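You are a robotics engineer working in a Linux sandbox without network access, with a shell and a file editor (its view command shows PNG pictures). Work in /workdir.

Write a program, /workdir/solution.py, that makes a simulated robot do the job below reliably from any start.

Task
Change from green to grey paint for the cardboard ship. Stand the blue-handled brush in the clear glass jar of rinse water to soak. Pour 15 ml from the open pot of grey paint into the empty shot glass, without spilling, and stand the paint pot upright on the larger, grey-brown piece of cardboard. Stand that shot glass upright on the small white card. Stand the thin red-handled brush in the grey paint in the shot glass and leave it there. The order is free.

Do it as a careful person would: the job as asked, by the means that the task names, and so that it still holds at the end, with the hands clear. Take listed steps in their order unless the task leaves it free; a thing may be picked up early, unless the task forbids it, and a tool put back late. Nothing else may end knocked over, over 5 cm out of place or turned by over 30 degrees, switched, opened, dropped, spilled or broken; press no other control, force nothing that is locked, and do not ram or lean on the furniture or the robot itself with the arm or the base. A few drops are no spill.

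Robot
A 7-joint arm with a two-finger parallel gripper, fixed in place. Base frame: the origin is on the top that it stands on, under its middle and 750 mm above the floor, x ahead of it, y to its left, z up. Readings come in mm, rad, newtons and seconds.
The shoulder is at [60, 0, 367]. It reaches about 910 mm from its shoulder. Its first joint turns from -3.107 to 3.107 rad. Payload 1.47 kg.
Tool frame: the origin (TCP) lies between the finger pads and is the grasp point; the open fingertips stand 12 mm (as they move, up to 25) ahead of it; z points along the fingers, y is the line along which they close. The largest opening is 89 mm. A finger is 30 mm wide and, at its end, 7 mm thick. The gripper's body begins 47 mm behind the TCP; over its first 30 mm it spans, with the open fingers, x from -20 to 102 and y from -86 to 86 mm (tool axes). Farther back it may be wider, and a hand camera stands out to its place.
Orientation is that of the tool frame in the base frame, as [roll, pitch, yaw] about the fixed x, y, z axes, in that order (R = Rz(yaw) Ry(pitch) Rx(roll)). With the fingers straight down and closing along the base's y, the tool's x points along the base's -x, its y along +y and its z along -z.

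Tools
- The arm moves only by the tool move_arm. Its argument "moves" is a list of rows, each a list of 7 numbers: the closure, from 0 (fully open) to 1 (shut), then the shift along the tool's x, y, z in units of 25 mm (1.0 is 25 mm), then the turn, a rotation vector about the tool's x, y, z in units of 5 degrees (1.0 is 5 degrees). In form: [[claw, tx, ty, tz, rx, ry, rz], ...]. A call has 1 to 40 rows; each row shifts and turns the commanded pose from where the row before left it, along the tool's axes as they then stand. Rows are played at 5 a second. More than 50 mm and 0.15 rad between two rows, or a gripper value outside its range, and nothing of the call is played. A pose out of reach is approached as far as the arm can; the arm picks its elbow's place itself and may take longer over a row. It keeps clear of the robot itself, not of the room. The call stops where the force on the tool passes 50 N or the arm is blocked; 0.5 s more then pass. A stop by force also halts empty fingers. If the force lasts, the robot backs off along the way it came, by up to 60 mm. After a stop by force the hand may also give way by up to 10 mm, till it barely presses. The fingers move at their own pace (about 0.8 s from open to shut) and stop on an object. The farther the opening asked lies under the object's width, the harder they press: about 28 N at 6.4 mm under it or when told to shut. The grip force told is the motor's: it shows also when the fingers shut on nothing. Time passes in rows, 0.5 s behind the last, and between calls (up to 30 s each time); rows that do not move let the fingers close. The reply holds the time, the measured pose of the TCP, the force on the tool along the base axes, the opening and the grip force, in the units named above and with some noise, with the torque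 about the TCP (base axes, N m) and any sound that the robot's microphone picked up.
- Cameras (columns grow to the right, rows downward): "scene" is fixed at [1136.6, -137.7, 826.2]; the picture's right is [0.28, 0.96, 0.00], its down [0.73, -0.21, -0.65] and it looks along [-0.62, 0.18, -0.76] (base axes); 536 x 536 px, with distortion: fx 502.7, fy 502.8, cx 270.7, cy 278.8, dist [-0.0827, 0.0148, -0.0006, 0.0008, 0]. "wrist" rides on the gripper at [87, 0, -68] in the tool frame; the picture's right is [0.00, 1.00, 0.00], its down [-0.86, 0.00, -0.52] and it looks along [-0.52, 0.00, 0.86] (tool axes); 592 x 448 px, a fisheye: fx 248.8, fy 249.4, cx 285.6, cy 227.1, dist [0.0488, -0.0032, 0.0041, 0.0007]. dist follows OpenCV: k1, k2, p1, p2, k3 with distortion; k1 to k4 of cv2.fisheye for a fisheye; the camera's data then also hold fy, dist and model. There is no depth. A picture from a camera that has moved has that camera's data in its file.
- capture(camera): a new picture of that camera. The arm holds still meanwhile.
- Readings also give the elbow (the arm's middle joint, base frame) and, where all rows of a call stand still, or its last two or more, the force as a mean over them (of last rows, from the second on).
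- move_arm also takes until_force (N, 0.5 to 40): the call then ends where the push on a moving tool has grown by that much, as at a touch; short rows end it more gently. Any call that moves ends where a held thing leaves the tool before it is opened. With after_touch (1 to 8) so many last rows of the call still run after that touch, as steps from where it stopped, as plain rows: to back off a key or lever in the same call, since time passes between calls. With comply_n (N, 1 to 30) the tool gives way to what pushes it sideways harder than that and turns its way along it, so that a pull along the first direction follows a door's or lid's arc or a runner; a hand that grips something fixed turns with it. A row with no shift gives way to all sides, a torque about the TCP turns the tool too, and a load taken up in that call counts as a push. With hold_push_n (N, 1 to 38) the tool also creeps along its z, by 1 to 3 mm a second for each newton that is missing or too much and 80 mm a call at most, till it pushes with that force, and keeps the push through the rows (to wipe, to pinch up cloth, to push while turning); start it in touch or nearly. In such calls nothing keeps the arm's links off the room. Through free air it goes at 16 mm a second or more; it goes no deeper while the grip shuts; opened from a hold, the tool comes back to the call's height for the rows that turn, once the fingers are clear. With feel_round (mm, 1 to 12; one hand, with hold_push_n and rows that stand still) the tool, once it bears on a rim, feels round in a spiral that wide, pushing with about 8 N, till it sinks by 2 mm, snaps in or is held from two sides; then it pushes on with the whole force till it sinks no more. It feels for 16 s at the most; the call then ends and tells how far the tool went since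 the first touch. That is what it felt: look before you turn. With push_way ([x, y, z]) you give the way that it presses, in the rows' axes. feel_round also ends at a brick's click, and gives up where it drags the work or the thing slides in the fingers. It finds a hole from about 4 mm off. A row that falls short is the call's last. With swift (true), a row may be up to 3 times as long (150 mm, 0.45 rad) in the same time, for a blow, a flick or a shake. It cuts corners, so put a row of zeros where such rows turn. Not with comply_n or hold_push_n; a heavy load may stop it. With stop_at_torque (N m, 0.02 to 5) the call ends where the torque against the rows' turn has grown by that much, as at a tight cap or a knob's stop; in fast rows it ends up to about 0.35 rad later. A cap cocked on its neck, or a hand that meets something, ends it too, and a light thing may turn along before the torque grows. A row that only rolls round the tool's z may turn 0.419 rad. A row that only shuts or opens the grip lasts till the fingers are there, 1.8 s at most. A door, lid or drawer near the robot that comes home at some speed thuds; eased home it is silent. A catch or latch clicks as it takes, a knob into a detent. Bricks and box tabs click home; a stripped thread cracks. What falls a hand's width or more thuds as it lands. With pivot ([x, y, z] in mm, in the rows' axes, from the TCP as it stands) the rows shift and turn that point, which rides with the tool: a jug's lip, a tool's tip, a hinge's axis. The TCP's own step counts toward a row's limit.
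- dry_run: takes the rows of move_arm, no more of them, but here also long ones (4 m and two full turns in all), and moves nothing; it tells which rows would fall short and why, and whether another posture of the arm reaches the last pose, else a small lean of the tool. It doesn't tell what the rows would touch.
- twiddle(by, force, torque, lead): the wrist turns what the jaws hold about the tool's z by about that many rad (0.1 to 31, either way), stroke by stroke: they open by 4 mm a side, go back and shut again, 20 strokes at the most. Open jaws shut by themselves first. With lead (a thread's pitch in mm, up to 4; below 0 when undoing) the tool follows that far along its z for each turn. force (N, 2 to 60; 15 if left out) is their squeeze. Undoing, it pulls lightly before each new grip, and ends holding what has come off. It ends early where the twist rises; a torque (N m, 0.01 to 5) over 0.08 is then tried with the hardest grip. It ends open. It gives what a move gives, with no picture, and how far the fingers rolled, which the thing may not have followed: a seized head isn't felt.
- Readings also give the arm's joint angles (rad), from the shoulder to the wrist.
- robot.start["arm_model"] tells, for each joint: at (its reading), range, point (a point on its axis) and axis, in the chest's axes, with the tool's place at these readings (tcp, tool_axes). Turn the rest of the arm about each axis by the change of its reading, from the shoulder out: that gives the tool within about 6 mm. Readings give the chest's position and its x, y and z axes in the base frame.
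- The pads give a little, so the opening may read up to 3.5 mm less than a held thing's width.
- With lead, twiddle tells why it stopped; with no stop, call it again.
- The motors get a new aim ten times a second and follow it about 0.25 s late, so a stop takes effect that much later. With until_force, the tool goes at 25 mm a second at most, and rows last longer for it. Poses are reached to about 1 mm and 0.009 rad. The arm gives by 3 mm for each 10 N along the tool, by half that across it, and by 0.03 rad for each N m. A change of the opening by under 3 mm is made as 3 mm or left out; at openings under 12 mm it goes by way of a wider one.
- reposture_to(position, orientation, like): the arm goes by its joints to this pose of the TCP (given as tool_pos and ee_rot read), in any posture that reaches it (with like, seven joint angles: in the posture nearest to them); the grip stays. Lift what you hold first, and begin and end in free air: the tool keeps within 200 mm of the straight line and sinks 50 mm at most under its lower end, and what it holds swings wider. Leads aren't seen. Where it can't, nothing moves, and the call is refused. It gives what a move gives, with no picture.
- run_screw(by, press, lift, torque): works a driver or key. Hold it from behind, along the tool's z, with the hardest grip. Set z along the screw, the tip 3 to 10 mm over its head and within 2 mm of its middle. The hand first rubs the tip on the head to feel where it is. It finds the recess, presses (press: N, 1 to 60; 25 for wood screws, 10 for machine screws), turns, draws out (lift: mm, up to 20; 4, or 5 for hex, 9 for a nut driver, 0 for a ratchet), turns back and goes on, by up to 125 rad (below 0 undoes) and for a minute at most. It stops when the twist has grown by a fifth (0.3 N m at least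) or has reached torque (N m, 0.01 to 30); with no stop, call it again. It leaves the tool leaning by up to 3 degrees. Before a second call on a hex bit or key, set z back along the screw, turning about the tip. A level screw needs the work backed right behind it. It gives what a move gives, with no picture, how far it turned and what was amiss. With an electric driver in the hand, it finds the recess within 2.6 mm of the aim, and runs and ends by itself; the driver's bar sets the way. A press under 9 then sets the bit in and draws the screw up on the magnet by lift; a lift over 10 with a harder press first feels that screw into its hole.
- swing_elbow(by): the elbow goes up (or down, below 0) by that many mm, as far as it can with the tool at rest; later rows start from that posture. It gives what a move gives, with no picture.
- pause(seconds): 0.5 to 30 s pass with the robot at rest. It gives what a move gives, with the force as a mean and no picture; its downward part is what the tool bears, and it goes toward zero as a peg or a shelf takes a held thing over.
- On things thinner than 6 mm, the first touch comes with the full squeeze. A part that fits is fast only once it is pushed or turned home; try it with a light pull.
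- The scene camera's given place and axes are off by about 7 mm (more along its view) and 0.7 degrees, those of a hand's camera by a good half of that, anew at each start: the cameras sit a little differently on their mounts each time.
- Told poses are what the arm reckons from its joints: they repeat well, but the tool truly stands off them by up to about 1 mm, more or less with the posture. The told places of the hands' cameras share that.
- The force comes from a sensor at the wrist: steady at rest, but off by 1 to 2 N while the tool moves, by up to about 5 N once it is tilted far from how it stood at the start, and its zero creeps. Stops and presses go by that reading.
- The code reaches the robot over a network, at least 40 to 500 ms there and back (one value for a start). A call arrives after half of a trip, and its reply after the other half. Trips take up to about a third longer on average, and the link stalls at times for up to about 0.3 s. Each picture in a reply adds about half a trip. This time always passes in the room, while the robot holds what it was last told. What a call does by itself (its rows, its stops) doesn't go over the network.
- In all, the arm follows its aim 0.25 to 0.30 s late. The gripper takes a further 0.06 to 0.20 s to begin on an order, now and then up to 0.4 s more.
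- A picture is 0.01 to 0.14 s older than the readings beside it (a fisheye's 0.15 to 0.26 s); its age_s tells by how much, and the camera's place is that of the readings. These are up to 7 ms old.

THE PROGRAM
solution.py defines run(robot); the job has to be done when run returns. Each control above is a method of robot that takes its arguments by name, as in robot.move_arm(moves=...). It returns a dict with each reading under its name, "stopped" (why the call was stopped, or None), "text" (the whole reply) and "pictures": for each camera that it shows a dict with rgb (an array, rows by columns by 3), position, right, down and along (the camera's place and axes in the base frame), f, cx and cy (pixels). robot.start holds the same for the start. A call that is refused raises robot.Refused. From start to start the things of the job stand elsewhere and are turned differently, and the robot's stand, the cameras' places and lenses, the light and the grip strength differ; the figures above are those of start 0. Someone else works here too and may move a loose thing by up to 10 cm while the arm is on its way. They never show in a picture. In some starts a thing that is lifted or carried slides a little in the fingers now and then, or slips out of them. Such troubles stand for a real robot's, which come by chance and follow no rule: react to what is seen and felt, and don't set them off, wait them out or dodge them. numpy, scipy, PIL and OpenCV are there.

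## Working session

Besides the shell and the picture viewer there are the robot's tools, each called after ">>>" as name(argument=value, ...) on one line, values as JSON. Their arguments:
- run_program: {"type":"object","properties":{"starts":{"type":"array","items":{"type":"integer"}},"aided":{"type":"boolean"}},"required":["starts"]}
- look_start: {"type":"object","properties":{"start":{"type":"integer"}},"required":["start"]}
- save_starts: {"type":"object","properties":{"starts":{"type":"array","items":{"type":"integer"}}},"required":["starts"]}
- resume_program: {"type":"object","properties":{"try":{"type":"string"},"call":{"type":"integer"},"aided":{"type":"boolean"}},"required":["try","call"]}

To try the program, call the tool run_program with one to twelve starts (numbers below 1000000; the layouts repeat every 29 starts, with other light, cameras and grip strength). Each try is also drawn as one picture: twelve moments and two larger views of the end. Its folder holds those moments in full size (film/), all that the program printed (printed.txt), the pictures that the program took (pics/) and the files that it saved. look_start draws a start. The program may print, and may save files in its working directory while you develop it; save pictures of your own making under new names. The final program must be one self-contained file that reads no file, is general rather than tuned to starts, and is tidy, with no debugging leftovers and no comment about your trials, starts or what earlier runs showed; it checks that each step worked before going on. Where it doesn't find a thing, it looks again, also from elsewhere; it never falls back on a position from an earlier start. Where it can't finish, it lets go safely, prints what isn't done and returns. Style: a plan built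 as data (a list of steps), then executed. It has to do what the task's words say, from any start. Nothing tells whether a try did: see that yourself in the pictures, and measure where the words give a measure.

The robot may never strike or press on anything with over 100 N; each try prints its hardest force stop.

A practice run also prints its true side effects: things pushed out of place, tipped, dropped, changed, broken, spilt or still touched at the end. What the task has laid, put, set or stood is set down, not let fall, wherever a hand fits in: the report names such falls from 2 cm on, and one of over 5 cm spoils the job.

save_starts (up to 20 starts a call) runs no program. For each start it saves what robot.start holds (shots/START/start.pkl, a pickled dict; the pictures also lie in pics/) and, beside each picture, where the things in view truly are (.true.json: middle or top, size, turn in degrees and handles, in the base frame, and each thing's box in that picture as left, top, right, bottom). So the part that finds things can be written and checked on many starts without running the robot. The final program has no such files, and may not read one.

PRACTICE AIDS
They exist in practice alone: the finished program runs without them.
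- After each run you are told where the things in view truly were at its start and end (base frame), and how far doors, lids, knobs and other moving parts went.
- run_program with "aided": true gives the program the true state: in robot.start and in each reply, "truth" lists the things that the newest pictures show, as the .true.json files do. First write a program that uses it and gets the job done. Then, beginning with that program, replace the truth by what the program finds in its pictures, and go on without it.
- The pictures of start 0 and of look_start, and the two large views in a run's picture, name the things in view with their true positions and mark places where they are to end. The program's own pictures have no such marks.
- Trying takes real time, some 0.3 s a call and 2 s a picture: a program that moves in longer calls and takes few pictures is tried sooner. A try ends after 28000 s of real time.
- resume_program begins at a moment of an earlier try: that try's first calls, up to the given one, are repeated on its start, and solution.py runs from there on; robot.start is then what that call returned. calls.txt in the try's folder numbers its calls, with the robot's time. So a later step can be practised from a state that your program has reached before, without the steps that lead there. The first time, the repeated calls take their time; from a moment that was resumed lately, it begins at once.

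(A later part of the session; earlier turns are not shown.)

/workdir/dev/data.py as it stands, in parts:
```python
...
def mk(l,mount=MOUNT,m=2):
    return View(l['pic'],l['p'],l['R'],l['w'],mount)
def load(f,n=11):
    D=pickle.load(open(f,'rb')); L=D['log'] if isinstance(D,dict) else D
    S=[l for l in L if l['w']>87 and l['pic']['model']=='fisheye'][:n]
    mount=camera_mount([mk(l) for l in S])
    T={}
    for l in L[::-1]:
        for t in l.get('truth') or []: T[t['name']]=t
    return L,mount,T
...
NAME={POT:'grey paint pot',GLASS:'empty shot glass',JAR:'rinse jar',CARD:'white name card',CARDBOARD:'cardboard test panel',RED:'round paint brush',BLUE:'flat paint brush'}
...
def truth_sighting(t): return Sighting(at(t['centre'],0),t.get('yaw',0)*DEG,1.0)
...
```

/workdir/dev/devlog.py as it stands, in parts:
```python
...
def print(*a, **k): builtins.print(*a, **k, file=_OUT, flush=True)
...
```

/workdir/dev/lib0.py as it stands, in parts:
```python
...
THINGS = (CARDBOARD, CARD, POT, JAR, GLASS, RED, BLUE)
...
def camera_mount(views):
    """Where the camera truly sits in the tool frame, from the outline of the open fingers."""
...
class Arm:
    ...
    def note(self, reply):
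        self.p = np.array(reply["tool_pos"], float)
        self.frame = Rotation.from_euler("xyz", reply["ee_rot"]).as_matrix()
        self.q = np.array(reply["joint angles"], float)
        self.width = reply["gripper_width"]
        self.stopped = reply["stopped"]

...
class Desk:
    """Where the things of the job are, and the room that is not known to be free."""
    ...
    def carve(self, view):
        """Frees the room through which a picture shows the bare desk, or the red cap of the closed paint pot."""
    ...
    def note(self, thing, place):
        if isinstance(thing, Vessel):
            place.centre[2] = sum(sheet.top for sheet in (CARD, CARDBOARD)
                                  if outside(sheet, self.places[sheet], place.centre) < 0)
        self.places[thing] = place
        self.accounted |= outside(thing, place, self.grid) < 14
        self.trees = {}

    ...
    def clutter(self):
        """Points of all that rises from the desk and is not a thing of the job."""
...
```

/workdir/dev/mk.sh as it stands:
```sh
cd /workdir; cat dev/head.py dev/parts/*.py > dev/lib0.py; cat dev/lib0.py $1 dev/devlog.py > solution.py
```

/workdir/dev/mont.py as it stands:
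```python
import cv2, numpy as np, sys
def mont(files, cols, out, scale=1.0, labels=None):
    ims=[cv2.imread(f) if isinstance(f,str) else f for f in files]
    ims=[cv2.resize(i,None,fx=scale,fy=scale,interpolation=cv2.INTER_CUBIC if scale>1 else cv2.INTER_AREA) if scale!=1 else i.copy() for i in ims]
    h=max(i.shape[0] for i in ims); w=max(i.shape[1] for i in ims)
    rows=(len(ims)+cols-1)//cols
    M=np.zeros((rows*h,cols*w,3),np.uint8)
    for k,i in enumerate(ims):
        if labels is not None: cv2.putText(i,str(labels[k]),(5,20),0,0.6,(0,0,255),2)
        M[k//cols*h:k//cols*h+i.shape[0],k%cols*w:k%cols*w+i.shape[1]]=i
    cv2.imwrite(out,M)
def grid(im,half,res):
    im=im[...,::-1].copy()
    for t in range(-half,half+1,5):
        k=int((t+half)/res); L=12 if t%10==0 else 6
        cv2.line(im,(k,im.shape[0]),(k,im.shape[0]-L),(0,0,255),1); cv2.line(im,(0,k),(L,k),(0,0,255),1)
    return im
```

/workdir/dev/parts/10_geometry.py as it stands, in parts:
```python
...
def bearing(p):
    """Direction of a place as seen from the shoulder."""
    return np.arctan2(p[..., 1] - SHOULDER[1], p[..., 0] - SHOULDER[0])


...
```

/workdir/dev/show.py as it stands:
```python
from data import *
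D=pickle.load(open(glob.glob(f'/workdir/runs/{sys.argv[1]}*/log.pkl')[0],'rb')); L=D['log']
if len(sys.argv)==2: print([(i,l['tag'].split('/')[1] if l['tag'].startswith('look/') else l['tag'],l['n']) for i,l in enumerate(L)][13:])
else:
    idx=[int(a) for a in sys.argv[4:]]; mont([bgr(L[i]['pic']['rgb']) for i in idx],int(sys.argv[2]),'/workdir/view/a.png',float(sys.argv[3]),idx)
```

```bash
cd /workdir/dev; find ../runs -name desk2.pkl -mmin +30 -delete; (timeout 575 python3 t_plan2.py 12 2 > /tmp/p0.txt 2>&1 &); timeout 575 python3 t_plan2.py 13 2 > /tmp/p1.txt 2>&1; sleep 2; cat /tmp/p0.txt /tmp/p1.txt
```

```text
41 stay 7 |POT p45h30 10 7 14 |GL p44h31 6 5 |blu p0h125 11 L110 10 |red p0h150 30 L60 2 49s
14 stay 5 |POT p45h30 11 4 10 |GL p62h31 4 2 |blu p0h140 1 L40 4 |red p0h100 8 L20 2 37s
16 stay 4 |POT p45h30 5 6 10 |GL p44h31 1 1 |blu p0h140 11 L60 4 |red p0h100 4 L0 2 51s
47 stay 7 |POT p45h30 4 7 15 |GL p44h31 1 1 |blu p0h140 2 L80 10 |red Fp0h100 17 L-20 13 46s
20 stay 12 |POT p45h30 4 13 21 |GL p44h31 7 2 |blu p0h140 30g12 L-80 9 |red p0h100 6 L-20 9 63s
22 stay 4 |POT p45h30 8 3 5 |GL p52h31 1 1 |blu p0h140 9 L70 3 |red p0h150 43g8 L0 2 52s
24 stay 7 |POT p45h30 5 6 12 |GL p52h31 4 15 |blu p0h140 11 L50 5 |red p0h113 44 L0 2 58s
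26 stay 1016 MOVE 306 p52h31 3 3 |POT p45h30 2 5 8 |GL p52h31 5 1 |blu p0h125 1 L40 9 |red p0h100 40 L0 2 45s
28 stay 4 |POT p45h30 2 4 10 |GL p44h31 3 4 |blu p0h125 1 L10 8 |red p0h100 16 L0 3 42s
6 10 |GL p44h31 1 1 |blu p0h140 11 L60 4 |red p0h100 4 L0 2 59s
47 stay 7 |POT p45h30 4 7 15 |GL p44h31 1 1 |blu p0h140 2 L80 10 |red Fp0h100 17 L-20 13 61s
20 stay 12 |POT p45h30 4 13 21 |GL p44h31 7 2 |blu p0h140 30g12 L-80 9 |red p0h100 6 L-20 9 69s
13 stay 5 |POT p45h30 6 6 16 |GL p52h31 2 1 |blu p0h140 4 L60 6 |red p12h91 15 L60 2 56s
44 stay 5 |POT p45h30 6 4 19 |GL p52h31 3 2 |blu p0h140 2 L40 7 |red p0h100 9 L0 3 57s
17 stay 4 |POT p45h30 3 4 12 |GL p44h31 2 9 |blu p0h125 1 L0 5 |red p0h100 3 L0 2 79s
19 stay 1022 MOVE 206 p52h31 2 2 |POT p45h30 20 4 7 |GL p44h31 12 23 |blu p0h140 2 L-20 12 |red Fp0h100 2 L-20 12 99s
50 stay 9 |POT p45h30 3 9 18 |GL p52h31 6 2 |blu p0h140 8 L40 5 |red p0h100 16 L0 2 48s
23 stay 1014 MOVE 328 p38h48 6 2 |POT p45h30 7 4 18 |GL p52h31 3 1 |blu p0h140 13 L90 5 |red p0h100 21 L0 2 51s
54 stay 1014 MOVE 190 p52h31 2 1 |POT p45h30 1 6 12 |GL p52h31 2 2 |blu p0h140 21 L30 6 |red p0h113 10 OUT30 L40 4 54s
27 stay 7 |POT p45h30 12 10 4 |GL p38h31 7 7 |blu p0h140 10 L60 5 |red p0h100 18 L0 2 53s
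```

```bash
cd /workdir/dev; pkill -f t_plan2; sh mk.sh; tail -c 300 ../solution.py
```

```text
d = a.p + a.frame @ g.foot + axis * (g.thing.top if isinstance(g.thing, Vessel) else g.thing.length) / 2
    tilt = np.arccos(axis[2]) / DEG; tilt = tilt if isinstance(g.thing, Vessel) else abs(90 - tilt)
    return f"inhand {((t['centre'] - mid) @ a.frame).round(1)} tilt {t['tilt']} vs {tilt:.0f}"
```

>>> run_program(starts=[40,31,37,42,43,45,46,48,49,51], aided=true)

```text
start 40: the program ran to its end; ended at 676 s after 322 calls; force stops 0; side effects: none; picture: runs/031_start40/film.png
truly, at the start (base frame, mm): flat paint brush middle [792.0, 32.0, 4.0], turned -86.0 degrees; rinse jar middle [657.0, -409.0, 43.0], turned 177.0 degrees; grey paint pot middle [638.0, -9.0, 25.0], turned 10.0 degrees; empty shot glass middle [912.0, 47.0, 25.0], turned 132.0 degrees; cardboard test panel middle [359.0, 107.0, 1.0], turned -133.0 degrees; white name card middle [706.0, 102.0, 1.0], turned -65.0 degrees; round paint brush middle [449.0, -290.0, 3.0], turned -104.0 degrees
truly, at the end (base frame, mm): flat paint brush middle [688.0, -430.0, 112.0], turned 145.0 degrees; rinse jar middle [657.0, -409.0, 43.0], turned 177.0 degrees; grey paint pot middle [358.0, 108.0, 27.0], turned 62.0 degrees; empty shot glass middle [706.0, 102.0, 26.0], turned 91.0 degrees; cardboard test panel middle [359.0, 107.0, 1.0], turned -133.0 degrees; white name card middle [706.0, 102.0, 1.0], turned -65.0 degrees; round paint brush middle [745.0, 112.0, 87.0], turned -166.0 degrees; red paint pot cap middle [285.0, -210.0, 48.0], turned 180.0 degrees; red paint pot middle [285.0, -210.0, 25.0], turned 180.0 degrees; red flag middle [812.0, -234.0, 188.0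], turned 174.0 degrees
truly, parts that move: dryer switch slides from 0 (shut) to 22 (open) mm: -0 at the start, -0 to -0 on the way, -0 at the end; gun turret turns from 0 (shut) to 70 (open) degrees: 45 at the start, 45 to 45 on the way, 45 at the end
the shot glass has slid in the fingers | the load has slipped out of the fingers | the blue brush has slid in the fingers | the blue brush has slid in the fingers | the blue brush has slid in the fingers | the blue brush has slid in the fingers | About 14.3 ml of grey paint were poured.
cpu 190 calls 322 pics 61

start 31: the program ran to its end; ended at 443 s after 199 calls; force stops 0; side effects: none; picture: runs/031_start31/film.png
truly, at the start (base frame, mm): flat paint brush middle [528.0, 373.0, 4.0], turned 38.0 degrees; rinse jar middle [585.0, 130.0, 43.0], turned 167.0 degrees; grey paint pot middle [342.0, 373.0, 25.0], turned 177.0 degrees; empty shot glass middle [442.0, 561.0, 25.0], turned -65.0 degrees; cardboard test panel middle [258.0, 251.0, 1.0], turned -26.0 degrees; white name card middle [492.0, 683.0, 1.0], turned 94.0 degrees; round paint brush middle [433.0, 226.0, 3.0], turned 136.0 degrees
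truly, at the end (base frame, mm): flat paint brush middle [622.0, 138.0, 112.0], turned -169.0 degrees; rinse jar middle [585.0, 130.0, 43.0], turned 167.0 degrees; grey paint pot middle [258.0, 251.0, 27.0], turned -176.0 degrees; empty shot glass middle [492.0, 685.0, 26.0], turned -77.0 degrees; cardboard test panel middle [258.0, 251.0, 1.0], turned -26.0 degrees; white name card middle [492.0, 683.0, 1.0], turned 94.0 degrees; round paint brush middle [514.0, 718.0, 87.0], turned -123.0 degrees; red paint pot cap middle [315.0, 18.0, 48.0], turned -135.0 degrees; red paint pot middle [315.0, 18.0, 25.0], turned -135.0 degrees; red flag middle [705.0, 374.0, 188.0], turned -140.0 degrees
truly, parts that move: dryer switch slides from 0 (shut) to 22 (open) mm: -0 at the start, -0 to -0 on the way, -0 at the end; hot glue stick in the gun slides from 0 (shut) to 46 (open) mm: 0 at the start, 0 to 0 on the way, 0 at the end; glue gun trigger slides from 0 (shut) to 11 (open) mm: -0 at the start, -0 to -0 on the way, -0 at the end; glue gun switch slides from 0 (shut) to 12 (open) mm: 0 at the start, 0 to 0 on the way, 0 at the end; gun turret turns from 0 (shut) to 70 (open) degrees: 45 at the start, 45 to 45 on the way, 45 at the end
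the fingers did not close on the blue brush | About 14.5 ml of grey paint were poured.
cpu 145 calls 198 pics 47

start 37: the program ran to its end; ended at 370 s after 174 calls; force stops 0; side effects: none; picture: runs/031_start37/film.png
truly, at the start (base frame, mm): flat paint brush middle [537.0, -110.0, 4.0], turned -7.0 degrees; rinse jar middle [311.0, -420.0, 43.0], turned -163.0 degrees; grey paint pot middle [237.0, -9.0, 25.0], turned 21.0 degrees; empty shot glass middle [556.0, 39.0, 25.0], turned -132.0 degrees; cardboard test panel middle [393.0, 109.0, 1.0], turned 32.0 degrees; white name card middle [806.0, 105.0, 1.0], turned 142.0 degrees; round paint brush middle [184.0, -137.0, 3.0], turned 167.0 degrees; green paint bottle cap middle [215.0, -410.0, 100.0], turned 180.0 degrees; red paint pot cap middle [135.0, -210.0, 48.0], turned 180.0 degrees; green paint bottle middle [215.0, -410.0, 52.0], turned 180.0 degrees; cardboard ship middle [684.0, -235.0, 93.0], turned 174.0 degrees
truly, at the end (base frame, mm): flat paint brush middle [333.0, -450.0, 114.0], turned 126.0 degrees; rinse jar middle [311.0, -420.0, 43.0], turned -163.0 degrees; grey paint pot middle [393.0, 113.0, 27.0], turned -35.0 degrees; empty shot glass middle [804.0, 107.0, 26.0], turned -153.0 degrees; cardboard test panel middle [393.0, 109.0, 1.0], turned 32.0 degrees; white name card middle [806.0, 105.0, 1.0], turned 142.0 degrees; round paint brush middle [843.0, 115.0, 87.0], turned -171.0 degrees; red flag middle [662.0, -234.0, 188.0], turned 174.0 degrees; shot glass of paint middle [724.0, -129.0, 25.0], turned 180.0 degrees
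truly, parts that move: dryer switch slides from 0 (shut) to 22 (open) mm: -0 at the start, -0 to -0 on the way, -0 at the end; gun turret turns from 0 (shut) to 70 (open) degrees: 45 at the start, 45 to 45 on the way, 45 at the end
About 14.7 ml of grey paint were poured.
cpu 116 calls 174 pics 41

start 42: the program ran to its end; ended at 369 s after 165 calls; force stops 0; side effects: none; picture: runs/031_start42/film.png
truly, at the start (base frame, mm): flat paint brush middle [588.0, 14.0, 4.0], turned 79.0 degrees; rinse jar middle [322.0, -289.0, 43.0], turned 141.0 degrees; grey paint pot middle [493.0, 18.0, 25.0], turned 114.0 degrees; empty shot glass middle [678.0, 86.0, 25.0], turned -138.0 degrees; cardboard test panel middle [302.0, 72.0, 1.0], turned 155.0 degrees; white name card middle [803.0, 115.0, 1.0], turned 66.0 degrees; round paint brush middle [240.0, -80.0, 3.0], turned -142.0 degrees
truly, at the end (base frame, mm): flat paint brush middle [358.0, -301.0, 114.0], turned 165.0 degrees; rinse jar middle [322.0, -289.0, 43.0], turned 141.0 degrees; grey paint pot middle [306.0, 71.0, 27.0], turned -72.0 degrees; empty shot glass middle [804.0, 115.0, 26.0], turned -145.0 degrees; cardboard test panel middle [302.0, 72.0, 1.0], turned 155.0 degrees; white name card middle [803.0, 115.0, 1.0], turned 66.0 degrees; round paint brush middle [820.0, 151.0, 87.0], turned -112.0 degrees; red flag middle [662.0, -234.0, 188.0], turned 174.0 degrees
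truly, parts that move: dryer switch slides from 0 (shut) to 22 (open) mm: -0 at the start, -0 to -0 on the way, -0 at the end; gun turret turns from 0 (shut) to 70 (open) degrees: 45 at the start, 45 to 45 on the way, 45 at the end
About 14.9 ml of grey paint were poured.
cpu 115 calls 165 pics 40

start 43: the program ran to its end; ended at 399 s after 183 calls; force stops 0; side effects: none; picture: runs/031_start43/film.png
truly, at the start (base frame, mm): flat paint brush middle [402.0, 480.0, 4.0], turned -38.0 degrees; rinse jar middle [540.0, -54.0, 43.0], turned -75.0 degrees; grey paint pot middle [356.0, 409.0, 25.0], turned 128.0 degrees; empty shot glass middle [292.0, 470.0, 25.0], turned 146.0 degrees; cardboard test panel middle [203.0, 322.0, 1.0], turned -82.0 degrees; white name card middle [463.0, 629.0, 1.0], turned 55.0 degrees; round paint brush middle [385.0, 81.0, 3.0], turned -133.0 degrees; red flag middle [634.0, 303.0, 188.0], turned -140.0 degrees; shot glass of paint middle [603.0, 420.0, 25.0], turned -135.0 degrees; gun turret middle [707.0, 379.0, 99.0], turned to 45.0 degrees (shut 0.0, open 70.0); cardboard ship middle [650.0, 318.0, 93.0], turned -140.0 degrees
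truly, at the end (base frame, mm): flat paint brush middle [574.0, -36.0, 113.0], turned -154.0 degrees; rinse jar middle [540.0, -54.0, 43.0], turned -75.0 degrees; grey paint pot middle [203.0, 325.0, 27.0], turned -12.0 degrees; empty shot glass middle [463.0, 631.0, 26.0], turned 155.0 degrees; cardboard test panel middle [203.0, 322.0, 1.0], turned -82.0 degrees; white name card middle [463.0, 629.0, 1.0], turned 55.0 degrees; round paint brush middle [484.0, 665.0, 87.0], turned -123.0 degrees; red flag middle [634.0, 303.0, 188.0], turned -140.0 degrees; shot glass of paint middle [603.0, 420.0, 25.0], turned -135.0 degrees
truly, parts that move: gun turret turns from 0 (shut) to 70 (open) degrees: 45 at the start, 45 to 45 on the way, 45 at the end; dryer switch slides from 0 (shut) to 22 (open) mm: -0 at the start, -0 to -0 on the way, -0 at the end; glue gun switch slides from 0 (shut) to 12 (open) mm: 0 at the start, 0 to 0 on the way, 0 at the end; glue gun trigger slides from 0 (shut) to 11 (open) mm: -0 at the start, -0 to -0 on the way, -0 at the end
the shot glass has moved | About 14.3 ml of grey paint were poured.
cpu 124 calls 182 pics 46

start 45: the program ran to its end; ended at 431 s after 213 calls; force stops 0; side effects: none; picture: runs/031_start45/film.png
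truly, at the start (base frame, mm): flat paint brush middle [637.0, -110.0, 4.0], turned -7.0 degrees; rinse jar middle [368.0, -327.0, 43.0], turned -2.0 degrees; grey paint pot middle [680.0, -6.0, 25.0], turned -142.0 degrees; empty shot glass middle [612.0, 91.0, 25.0], turned 77.0 degrees; cardboard test panel middle [380.0, 50.0, 1.0], turned 166.0 degrees; white name card middle [879.0, 74.0, 1.0], turned 60.0 degrees; round paint brush middle [513.0, 31.0, 3.0], turned -105.0 degrees; green paint bottle cap middle [315.0, -410.0, 100.0], turned 180.0 degrees; red paint pot cap middle [235.0, -210.0, 48.0], turned 180.0 degrees; green paint bottle middle [315.0, -410.0, 52.0], turned 180.0 degrees; grey paint pot cap middle [250.0, -320.0, 6.0], turned -180.0 degrees; red paint pot middle [235.0, -210.0, 25.0], turned 180.0 degrees; brush pot middle [225.0, -530.0, 63.0], turned -180.0 degrees; hair dryer middle [77.0, -236.0, 28.0], turned 180.0 degrees; dryer switch middle [34.0, -215.0, 50.0], slid to -0.0 (shut 0.0, open 22.0); hair dryer mains plug middle [110.0, -638.0, 130.0], turned 180.0 degrees
truly, at the end (base frame, mm): flat paint brush middle [403.0, -340.0, 114.0], turned 166.0 degrees; rinse jar middle [368.0, -327.0, 43.0], turned -2.0 degrees; grey paint pot middle [382.0, 51.0, 27.0], turned -106.0 degrees; empty shot glass middle [878.0, 69.0, 26.0], turned 27.0 degrees; cardboard test panel middle [380.0, 50.0, 1.0], turned 166.0 degrees; white name card middle [879.0, 74.0, 1.0], turned 60.0 degrees; round paint brush middle [918.0, 72.0, 87.0], turned -177.0 degrees; red flag middle [762.0, -234.0, 188.0], turned 174.0 degrees; red paint pot cap middle [235.0, -210.0, 48.0], turned 180.0 degrees
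truly, parts that move: dryer switch slides from 0 (shut) to 22 (open) mm: -0 at the start, -0 to -0 on the way, -0 at the end; gun turret turns from 0 (shut) to 70 (open) degrees: 45 at the start, 45 to 45 on the way, 45 at the end
the grey paint pot is not in the hand | the load has slipped out of the fingers | the fingers did not close on the blue brush | About 14.3 ml of grey paint were poured.
cpu 154 calls 213 pics 49

start 46: the program ran to its end; ended at 483 s after 232 calls; force stops 0; side effects: none; picture: runs/031_start46/film.png
truly, at the start (base frame, mm): flat paint brush middle [647.0, -63.0, 4.0], turned -168.0 degrees; rinse jar middle [573.0, -414.0, 43.0], turned 76.0 degrees; grey paint pot middle [575.0, 20.0, 25.0], turned -23.0 degrees; empty shot glass middle [604.0, 119.0, 25.0], turned 94.0 degrees; cardboard test panel middle [362.0, 75.0, 1.0], turned -79.0 degrees; white name card middle [891.0, -9.0, 1.0], turned 78.0 degrees; round paint brush middle [490.0, -44.0, 3.0], turned -85.0 degrees
truly, at the end (base frame, mm): flat paint brush middle [602.0, -438.0, 112.0], turned 142.0 degrees; rinse jar middle [573.0, -414.0, 43.0], turned 76.0 degrees; grey paint pot middle [361.0, 79.0, 27.0], turned 6.0 degrees; empty shot glass middle [894.0, -8.0, 26.0], turned 50.0 degrees; cardboard test panel middle [362.0, 75.0, 1.0], turned -79.0 degrees; white name card middle [891.0, -9.0, 1.0], turned 78.0 degrees; round paint brush middle [936.0, -9.0, 88.0], turned 178.0 degrees; red paint pot cap middle [285.0, -210.0, 48.0], turned 180.0 degrees; red paint pot middle [285.0, -210.0, 25.0], turned 180.0 degrees; red flag middle [812.0, -234.0, 188.0], turned 174.0 degrees
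truly, parts that move: dryer switch slides from 0 (shut) to 22 (open) mm: -0 at the start, -0 to -0 on the way, -0 at the end; gun turret turns from 0 (shut) to 70 (open) degrees: 45 at the start, 45 to 45 on the way, 45 at the end
the blue brush has slid in the fingers | the blue brush has slid in the fingers | the red brush has slid in the fingers | the red brush did not come to rest | About 15.1 ml of grey paint were poured.
cpu 154 calls 232 pics 49

start 48: the program ran to its end; ended at 417 s after 202 calls; force stops 0; side effects: paint glass tipped; spilled 8 ml or g; ship was pushed out of place; paint glass was pushed out of place; something was spilt; picture: runs/031_start48/film.png
truly, at the start (base frame, mm): flat paint brush middle [634.0, 67.0, 4.0], turned -86.0 degrees; rinse jar middle [348.0, -150.0, 43.0], turned 87.0 degrees; grey paint pot middle [237.0, 109.0, 25.0], turned 43.0 degrees; empty shot glass middle [749.0, 70.0, 25.0], turned -97.0 degrees; cardboard test panel middle [467.0, -18.0, 1.0], turned 113.0 degrees; white name card middle [898.0, 125.0, 1.0], turned 9.0 degrees; round paint brush middle [331.0, -346.0, 3.0], turned 30.0 degrees
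truly, at the end (base frame, mm): flat paint brush middle [365.0, -116.0, 112.0], turned -117.0 degrees; rinse jar middle [348.0, -150.0, 43.0], turned 87.0 degrees; grey paint pot middle [464.0, -16.0, 27.0], turned -168.0 degrees; empty shot glass middle [882.0, 123.0, 26.0], turned -73.0 degrees; cardboard test panel middle [467.0, -18.0, 1.0], turned 113.0 degrees; white name card middle [898.0, 125.0, 1.0], turned 9.0 degrees; round paint brush middle [887.0, 84.0, 88.0], turned 102.0 degrees
truly, parts that move: dryer switch slides from 0 (shut) to 22 (open) mm: -0 at the start, -0 to -0 on the way, -0 at the end; gun turret turns from 0 (shut) to 70 (open) degrees: 45 at the start, 44.4 to 45 on the way, 44.4 at the end
the fingers did not close on the blue brush | About 14.7 ml of grey paint were poured.
cpu 159 calls 202 pics 47

start 49: the program ran to its end; ended at 364 s after 172 calls; force stops 0; side effects: none; picture: runs/031_start49/film.png
truly, at the start (base frame, mm): flat paint brush middle [453.0, -3.0, 4.0], turned -94.0 degrees; rinse jar middle [352.0, 4.0, 43.0], turned -86.0 degrees; grey paint pot middle [533.0, 132.0, 25.0], turned -17.0 degrees; empty shot glass middle [393.0, -153.0, 25.0], turned -77.0 degrees; cardboard test panel middle [222.0, 122.0, 1.0], turned 18.0 degrees; white name card middle [869.0, 8.0, 1.0], turned -18.0 degrees; round paint brush middle [310.0, -271.0, 3.0], turned 100.0 degrees
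truly, at the end (base frame, mm): flat paint brush middle [391.0, 3.0, 115.0], turned -180.0 degrees; rinse jar middle [352.0, 4.0, 43.0], turned -86.0 degrees; grey paint pot middle [222.0, 122.0, 27.0], turned 160.0 degrees; empty shot glass middle [873.0, 10.0, 26.0], turned -107.0 degrees; cardboard test panel middle [222.0, 122.0, 1.0], turned 18.0 degrees; white name card middle [869.0, 8.0, 1.0], turned -18.0 degrees; round paint brush middle [896.0, -23.0, 87.0], turned 125.0 degrees; red flag middle [662.0, -234.0, 188.0], turned 174.0 degrees; shot glass of paint middle [724.0, -129.0, 25.0], turned 180.0 degrees; cardboard ship middle [684.0, -235.0, 93.0], turned 174.0 degrees
truly, parts that move: gun turret turns from 0 (shut) to 70 (open) degrees: 45 at the start, 45 to 45 on the way, 45 at the end; dryer switch slides from 0 (shut) to 22 (open) mm: -0 at the start, -0 to -0 on the way, -0 at the end
About 14.9 ml of grey paint were poured.
cpu 123 calls 172 pics 40

start 51: the program ran to its end; ended at 350 s after 167 calls; force stops 0; side effects: none; picture: runs/031_start51/film.png
truly, at the start (base frame, mm): flat paint brush middle [559.0, 435.0, 4.0], turned 49.0 degrees; rinse jar middle [631.0, 6.0, 43.0], turned -83.0 degrees; grey paint pot middle [363.0, 465.0, 25.0], turned 102.0 degrees; empty shot glass middle [417.0, 407.0, 25.0], turned -162.0 degrees; cardboard test panel middle [204.0, 377.0, 1.0], turned 44.0 degrees; white name card middle [477.0, 673.0, 1.0], turned -105.0 degrees; round paint brush middle [398.0, 94.0, 3.0], turned -47.0 degrees; red paint pot cap middle [350.0, 53.0, 48.0], turned -135.0 degrees; green paint bottle cap middle [548.0, -32.0, 100.0], turned -135.0 degrees; red paint pot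 middle [350.0, 53.0, 25.0], turned -135.0 degrees; grey paint pot cap middle [438.0, -14.0, 6.0], turned -135.0 degrees; green paint bottle middle [548.0, -32.0, 52.0], turned -135.0 degrees; dryer switch middle [212.0, -92.0, 50.0], slid to -0.0 (shut 0.0, open 22.0)
truly, at the end (base frame, mm): flat paint brush middle [661.0, 28.0, 114.0], turned -142.0 degrees; rinse jar middle [631.0, 6.0, 43.0], turned -83.0 degrees; grey paint pot middle [204.0, 376.0, 27.0], turned -119.0 degrees; empty shot glass middle [479.0, 671.0, 26.0], turned 179.0 degrees; cardboard test panel middle [204.0, 377.0, 1.0], turned 44.0 degrees; white name card middle [477.0, 673.0, 1.0], turned -105.0 degrees; round paint brush middle [501.0, 704.0, 88.0], turned -121.0 degrees; red paint pot cap middle [350.0, 53.0, 48.0], turned -135.0 degrees; red paint pot middle [350.0, 53.0, 25.0], turned -135.0 degrees
truly, parts that move: dryer switch slides from 0 (shut) to 22 (open) mm: -0 at the start, -0 to -0 on the way, -0 at the end; hot glue stick in the gun slides from 0 (shut) to 46 (open) mm: 0 at the start, 0 to 0 on the way, 0 at the end; glue gun switch slides from 0 (shut) to 12 (open) mm: 0 at the start, 0 to 0 on the way, 0 at the end; glue gun trigger slides from 0 (shut) to 11 (open) mm: -0 at the start, -0 to -0 on the way, -0 at the end; gun turret turns from 0 (shut) to 70 (open) degrees: 45 at the start, 45 to 45 on the way, 45 at the end
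About 14.3 ml of grey paint were poured.
cpu 112 calls 166 pics 40
```

```bash
cd /workdir/dev; sed -n '/stand the blue/,$p' ../runs/031_start48/dev.txt | cut -c1-150; python3 t_trace.py 031_start48 031_start40 031_start46 031_start43 031_start45 | cut -c1-230;  python3 - <<'E'
import pickle,numpy as np
D=pickle.load(open(f'/workdir/runs/031_start48/log.pkl','rb')); last={}
for t in D['trace']:
    for x in t['truth'] or []:
        if x['name'] in('cardboard ship','shot glass of paint','red flag'):
            if x['name'] in last and np.linalg.norm(np.array(x['centre'])-last[x['name']][0])>3: print(t['n'],t['name'],t['tool_pos'],t['force'],x['name'],last[x['name']],x['centre'])
            last[x['name']]=(x['centre'],t['n'])
E
```

```text
stand the blue brush in the rinse jar
  way 2 55 [ 0.1  0.6 -0.   1.8  0.   0.8 -1.5] route 140 4 0 0.02
  spot blue brush 0.94 1.3 err [-1.2  0.7]
  touch True [0.3 0.6 0.2] 21.8
  grip 0.0 [ 0.2 -0.1 -0.5] inhand [-31.9 -46.   -0.5] tilt 0 vs 0 4
  the fingers did not close on the blue brush
  way 15 55 [ 0.1  0.6  0.   1.8 -0.   0.8 -1.5] route 100 3 0 0.04
  spot blue brush 0.45 84.5 err [-1.7  4.1]
  way 0 55 [ 0.1  0.5  0.   2.  -0.   0.7 -1.3] route 100 3 0 0.01
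  spot blue brush 0.96 4.9 err [-1.9  0.2]
  touch True [-0.1  0.1  0.4] 22.1
  grip 7.0 [-0.2  0.5  0.1] inhand [-0.7  0.3  0.1] tilt 1 vs 0 4
  seat [ 2.9  0.  -6.5] 0.24 7.0 inhand [-2.6  0.2  1.3] tilt 1 vs 3
  way 13 31 [-1.8  0.3 -0.   2.4  0.4  1.9 -3. ] route 300 9 0 0.03
  seat [ 2.1 -1.2 -4.8] 0.21 7.0 inhand [-2.9  0.1  1. ] tilt 80 vs 79
  spot rinse jar 0.92 2.3 err [-3.1  0.2]
  seat [ 2.8  0.  -4.8] 0.19 7.0 inhand [-3.4 -0.3  0.6] tilt 80 vs 78
  touch True [-0.5  0.9  3.6] inhand [-3.3  0.2  1. ] tilt 80 vs 78
  touch [0.4 0.3 3.7] inhand [-3.8 -0.2  0.5] tilt 67 vs 65
  stands [1.1 0.9] 1.0 16
stand the red brush in the shot glass
  way 2 30 [-1.   0.2  0.   2.4  0.   0.6 -1.5] route 100 3 0 0.02
  spot red brush 0.92 1.6 err [-1.8 -0.7]
  touch True [ 0.4 -0.1  0.3] 19.5
  grip 6.1 [-0.5  0.6 -0.1] inhand [ 2.5  0.1 -0.1] tilt 0 vs 0 33
  seat [2. 1. 0.] 0.23 6.1 inhand [ 0.6 -0.2  0.3] tilt 0 vs 0
  way 13 39 [ 0.1  0.8 -0.   1.5 -0.8  0.5 -1.9] route 220 7 0 0.03
  seat [ 2.   1.  -1.4] 0.19 6.1 inhand [ 0.3 -0.4 -0. ] tilt 35 vs 34
  spot shot glass 0.52 4.1 err [-5.9 -0.6]
  seat [2. 0. 0.] 0.21 6.1 inhand [ 1.1 -0.1  0.1] tilt 83 vs 79
  touch True [ 0.9  0.3 -0.1] inhand [ 0.9 -0.2 -0.1] tilt 82 vs 78
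  touch [-0.7 -0.1 -0. ] inhand [ 0.7  0.2 -1. ] tilt 71 vs 60
  stands [4.92 1.05] 1.0 16
take the hand away
  way 14 99 [ 0.2 -0.3 -0.   2.4  0.   0.8 -0. ] route 180 5 0 0.0
About 14.7 ml of grey paint were poured.
== 031_start48
   moved 136 293.7 move_arm flat paint brush [634.  67.   4.] -86.0 -> [589.  33.   4.] -100.0 tilt 0 d 56.0 tcp [632.  82. 145.] 142.0 -> [632.  81.  33.] 33.0 last seen 134 w 21.8
   moved 187 393.7 reposture_to shot glass of paint [ 724. -129.   25.] 180.0 -> [772. -85.  19.] -25.0 tilt 84 d 65.0 tcp [ 580. -283.  220.] 287.0 -> [792.   8. 220.] 248.0 last seen 186 w 6.1
187 reposture_to [792.3, 8.1, 220.2] [1.0, 0.4, 0.2] shot glass of paint ([724.0, -129.0, 25.0], 186) [772.0, -85.0, 19.0]
187 reposture_to [792.3, 8.1, 220.2] [1.0, 0.4, 0.2] cardboard ship ([684.0, -235.0, 93.0], 186) [814.0, -153.0, 93.0]
190 capture None None red flag ([662.0, -234.0, 188.0], 176) [792.0, -150.0, 188.0]Traceback (most recent call last):
  File "/workdir/dev/t_trace.py", line 24, in <module>
    for f in sorted(glob.glob(f'/workdir/runs/{r}*/log.pkl')): events(f)
                                                               ~~~~~~^^^
  File "/workdir/dev/t_trace.py", line 20, in events
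    print('   moved',t['n'],t['clock'],t['name'],k,last[k][0],last[k][1],'->',c,x.get('yaw'),'tilt',x['tilt'],'d',np.linalg.norm(c-last[k][0]).round(),'tcp',last[k][3].round(),np.linalg.norm(last[k][3]-last[k][0]).round(),'->',p.round(),np.linalg.norm(p-last[k][0]).round(),'last seen',last[k][2],'w',w)
                                                                                                    ~^^^^^^^^
KeyError: 'tilt'
```

View /workdir/runs/031_start48/film.png

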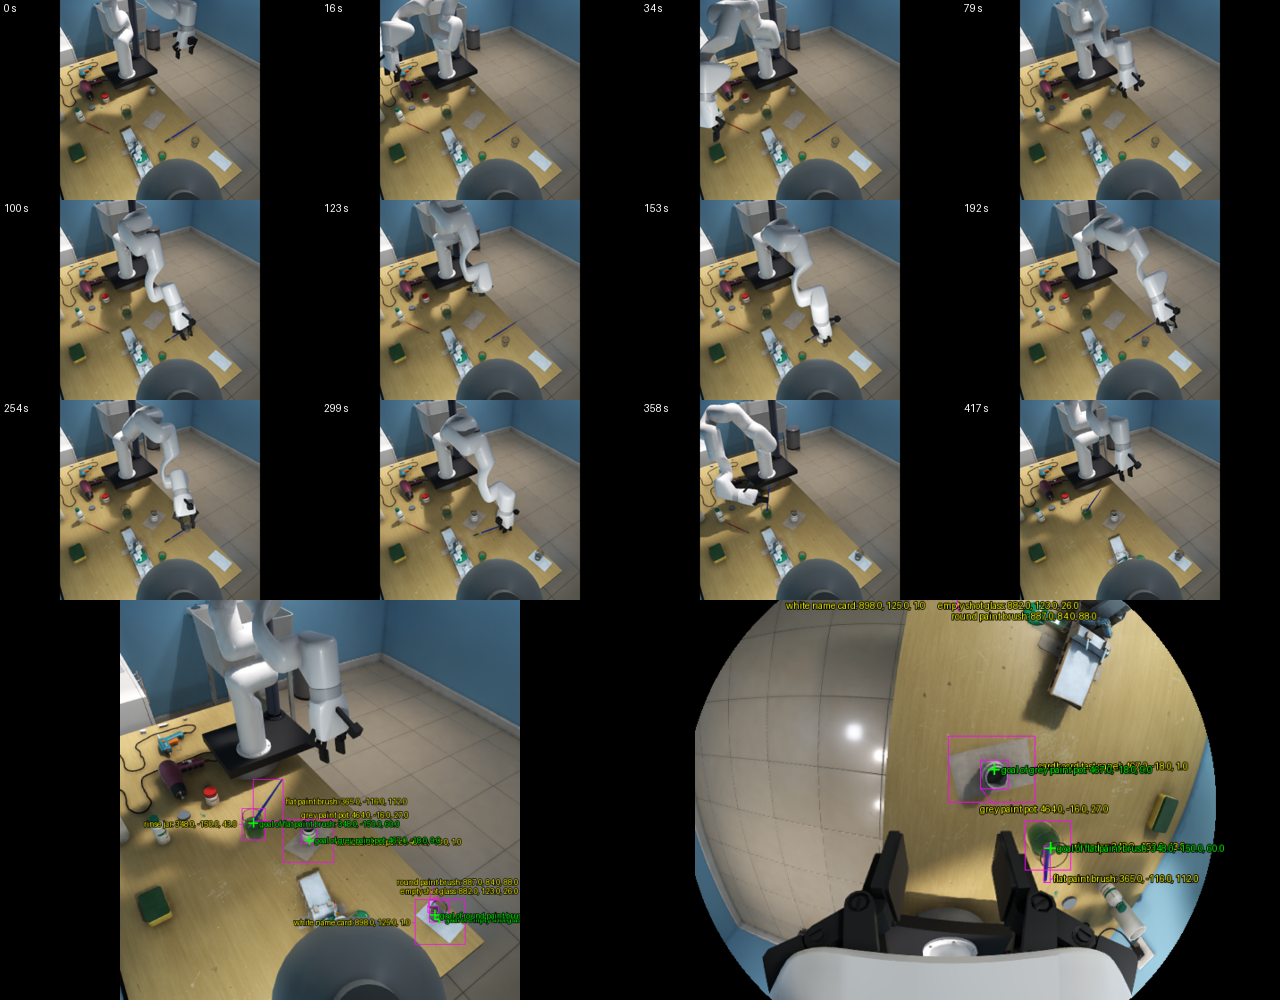

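```bash
cd /workdir/dev; sed -i "s/'tilt',x\['tilt'\],'d'/'tilt',x.get('tilt'),'d'/" t_trace.py; python3 t_trace.py 031_start40 031_start46 031_start43 031_start45 | cut -c1-200; cat t_map.py; cat > t_ship.py <<'E'
from data import *
for r in sys.argv[1:]:
  for f in sorted(glob.glob(f'/workdir/runs/{r}*/log.pkl')):
    D=pickle.load(open(f,'rb')); L=D['log']; T={}
    for l in L[::-1]:
        for t in l.get('truth') or []: T[t['name']]=t
    mount=camera_mount([mk(l) for l in L[:13]]); V=[mk(l,mount) for l in L[:13]]
    d=Desk(V,np.mean([bearing(v.p) for v in V[5:8]]))
    for th in THINGS: d.note(th,truth_sighting(T[NAME[th]]))
    def rep():
        c=d.clutter(); s=T['cardboard ship']; near=c[np.linalg.norm(c[:,:2]-s['centre'][:2],axis=1)<200]
        return f"{near[:,2].max():.0f}/{np.linalg.norm(c-T['red flag']['centre'],axis=1).min():.0f}"
    a=rep()
    for l in L[13:-4]: d.carve(mk(l,mount))
    print(f.split('/')[-2],a,rep(),flush=True)
print(T['cardboard ship'],T['red flag'])
E
python3 t_ship.py 031; python3 show.py 031_start48 3 0.8 5 6 7 8 9 10
```

```text
== 031_start40
   slide 52 104.2 move_arm empty shot glass [-11.2  -0.4  22.9] -> [-23.2  -2.1  35.1] w 41.5 z 72.9 tilt 7
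   slide 59 116.6 move_arm empty shot glass [-23.2  -2.1  35.1] -> [-26.6  -2.1  35.5] w 41.5 z 126.9 tilt 8
   slide 79 161.7 move_arm empty shot glass [-11.4   0.4  23. ] -> [-12.5   1.3  20.6] w 41.5 z 119.5 tilt 4
   stop 163 368.4 the held thing left the tool; the commanded pose is now the measured one
   moved 163 368.4 reposture_to flat paint brush [791.  32.  27.] -86.0 -> [786.  44.   4.] -82.0 tilt 2 d 26.0 tcp [788.  47.  50.] 27.0 -> [788.  47. 141.] 115.0 last seen 162 w 0.0
   stop 164 368.9 stopped in row 1: the held thing left the tool; the commanded pose is now the measured one
   slide 250 538.8 reposture_to flat paint brush [ 0.5 -0.6 25. ] -> [-2.6  0.1 25.9] w 7.2 z 299.9 tilt 76
   slide 277 590.9 reposture_to flat paint brush [-0.4  0.2 22.1] -> [-1.9  0.3 24.2] w 7.5 z 300.3 tilt 36
== 031_start46
   slide 79 170.3 move_arm grey paint pot [-3.7 -0.   2.8] -> [-5.5 -0.2  1.3] w 43.2 z 158.8 tilt 0
   slide 103 231.8 move_arm empty shot glass [-5.6 -0.6  2.6] -> [-1.8  0.2  0.5] w 40.8 z 102.7 tilt 1
   slide 186 400.5 reposture_to round paint brush [-9.6  0.2 21.8] -> [-9.1  0.  29.4] w 5.7 z 220.4 tilt 17
   slide 197 417.4 move_arm round paint brush [-9.1  0.  29.4] -> [-10.6   0.   27.2] w 5.7 z 43.2 tilt 10
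   stop 198 419.2 stopped in row 7: the held thing left the tool; the commanded pose is now the measured one
   slide 217 458.5 reposture_to round paint brush [-9.8  0.1 21.8] -> [-12.1  -0.8  22.1] w 5.9 z 260.0 tilt 97
== 031_start43
== 031_start45
   stop 55 100.4 stopped in row 11: the held thing left the tool; the commanded pose is now the measured one
   moved 55 100.4 move_arm grey paint pot [680.  -6.  50.] -141.0 -> [674.  12.  25.] -136.0 tilt 0 d 31.0 tcp [680.  -6.  55.] 5.0 -> [680.  -6. 141.] 91.0 last seen 53 w 25.6
   moved 75 139.3 move_arm grey paint pot [674.  12.  50.] -136.0 -> [685.  15.  27.] -138.0 tilt 5 d 26.0 tcp [674.  12.  55.] 5.0 -> [674.  11. 140.] 90.0 last seen 73 w 41.2
   stop 76 140.0 the held thing left the tool; the commanded pose is now the measured one
   moved 76 140.0 reposture_to grey paint pot [685.  15.  27.] -138.0 -> [692.  15.  25.] -138.0 tilt 0 d 7.0 tcp [674.  11. 140.] 114.0 -> [674.  11. 140.] 114.0 last seen 75 w 0.0
   slide 109 218.4 reposture_to grey paint pot [-3.6 -0.3  4.2] -> [-5.9  0.2  2.8] w 42.4 z 180.1 tilt 4
   slide 115 229.3 move_arm grey paint pot [-5.9  0.2  2.8] -> [-8.7 -0.4  2.8] w 42.4 z 37.1 tilt 8
   slide 129 266.2 move_arm empty shot glass [-3.6 -0.6  4.4] -> [-21.2   1.2  22.2] w 41.2 z 139.7 tilt 6
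   moved 146 306.4 move_arm flat paint brush [ 637. -110.    4.] -7.0 -> [667. -57.   4.] 8.0 tilt 0 d 61.0 tcp [ 637. -110.  144.] 141.0 -> [ 638. -109.   33.] 29.0 last seen 144 w 21.6
from data import *
ims=[]
for r in sys.argv[1:]:
    f=glob.glob(f'/workdir/runs/{r}/log.pkl')[0]
    D=pickle.load(open(f,'rb')); L=[l for l in D['log'] if 'look_from' in l['tag']]
    n=[i for i,l in enumerate(D['log']) if 'look_from' not in l['tag']][0]; L=D['log'][:n][-13:]
    mount=camera_mount([mk(l) for l in L]); V=[mk(l,mount) for l in L]
    d=Desk(V,np.mean([bearing(v.p) for v in V[5:8]]))
    T={}
    for l in L[::-1]:
        for t in l.get('truth') or []: T[t['name']]=t
    if T:
        for th in THINGS: d.note(th,truth_sighting(T[NAME[th]]))
    g=lattice(d.centre,630,3,0)
    im=bgr(np.stack([fuse(V,g,lambda v,p:v.read(p,v.rgb[...,k].copy()),900)[0] for k in range(3)],-1))
    def px(p): return tuple(int(x) for x in ((p-g[0,0])[:2]/3)[::-1])
    for p in d.fixed[::7]: cv2.circle(im,px(p),1,(0,0,255),-1)
    for p in d.clutter():
        if p[2]>20: cv2.circle(im,px(p),0,(255,0,255),-1)
    for p in d.grid[d.top&~ndimage.binary_erosion(d.top)]: cv2.circle(im,px(p),0,(0,255,0),-1)
    cv2.circle(im,px(d.centre),4,(0,255,255),-1)
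    ims.append(im)
mont(ims,3,'/workdir/view/a.png',1.0,sys.argv[1:])
031_start31 184/7 184/7
031_start37 176/17 176/17
031_start40 184/13 184/13
031_start42 184/6 184/6
031_start43 168/26 168/26
031_start45 184/5 184/5
031_start46 176/14 176/14
031_start48 168/23 104/102
031_start49 176/15 176/15
031_start51 176/16 176/16
{'name': 'cardboard ship', 'centre': [756.0, 424.0, 93.0], 'size': [422.0, 140.0, 186.0], 'yaw': -140.0, 'tilt': 0, 'foot_top_z': [0.0, 186.0]} {'name': 'red flag', 'centre': [740.0, 409.0, 188.0], 'size': [14.0, 3.0, 43.0], 'yaw': -140.0, 'tilt': 0, 'foot_top_z': [166.0, 209.0]}
```

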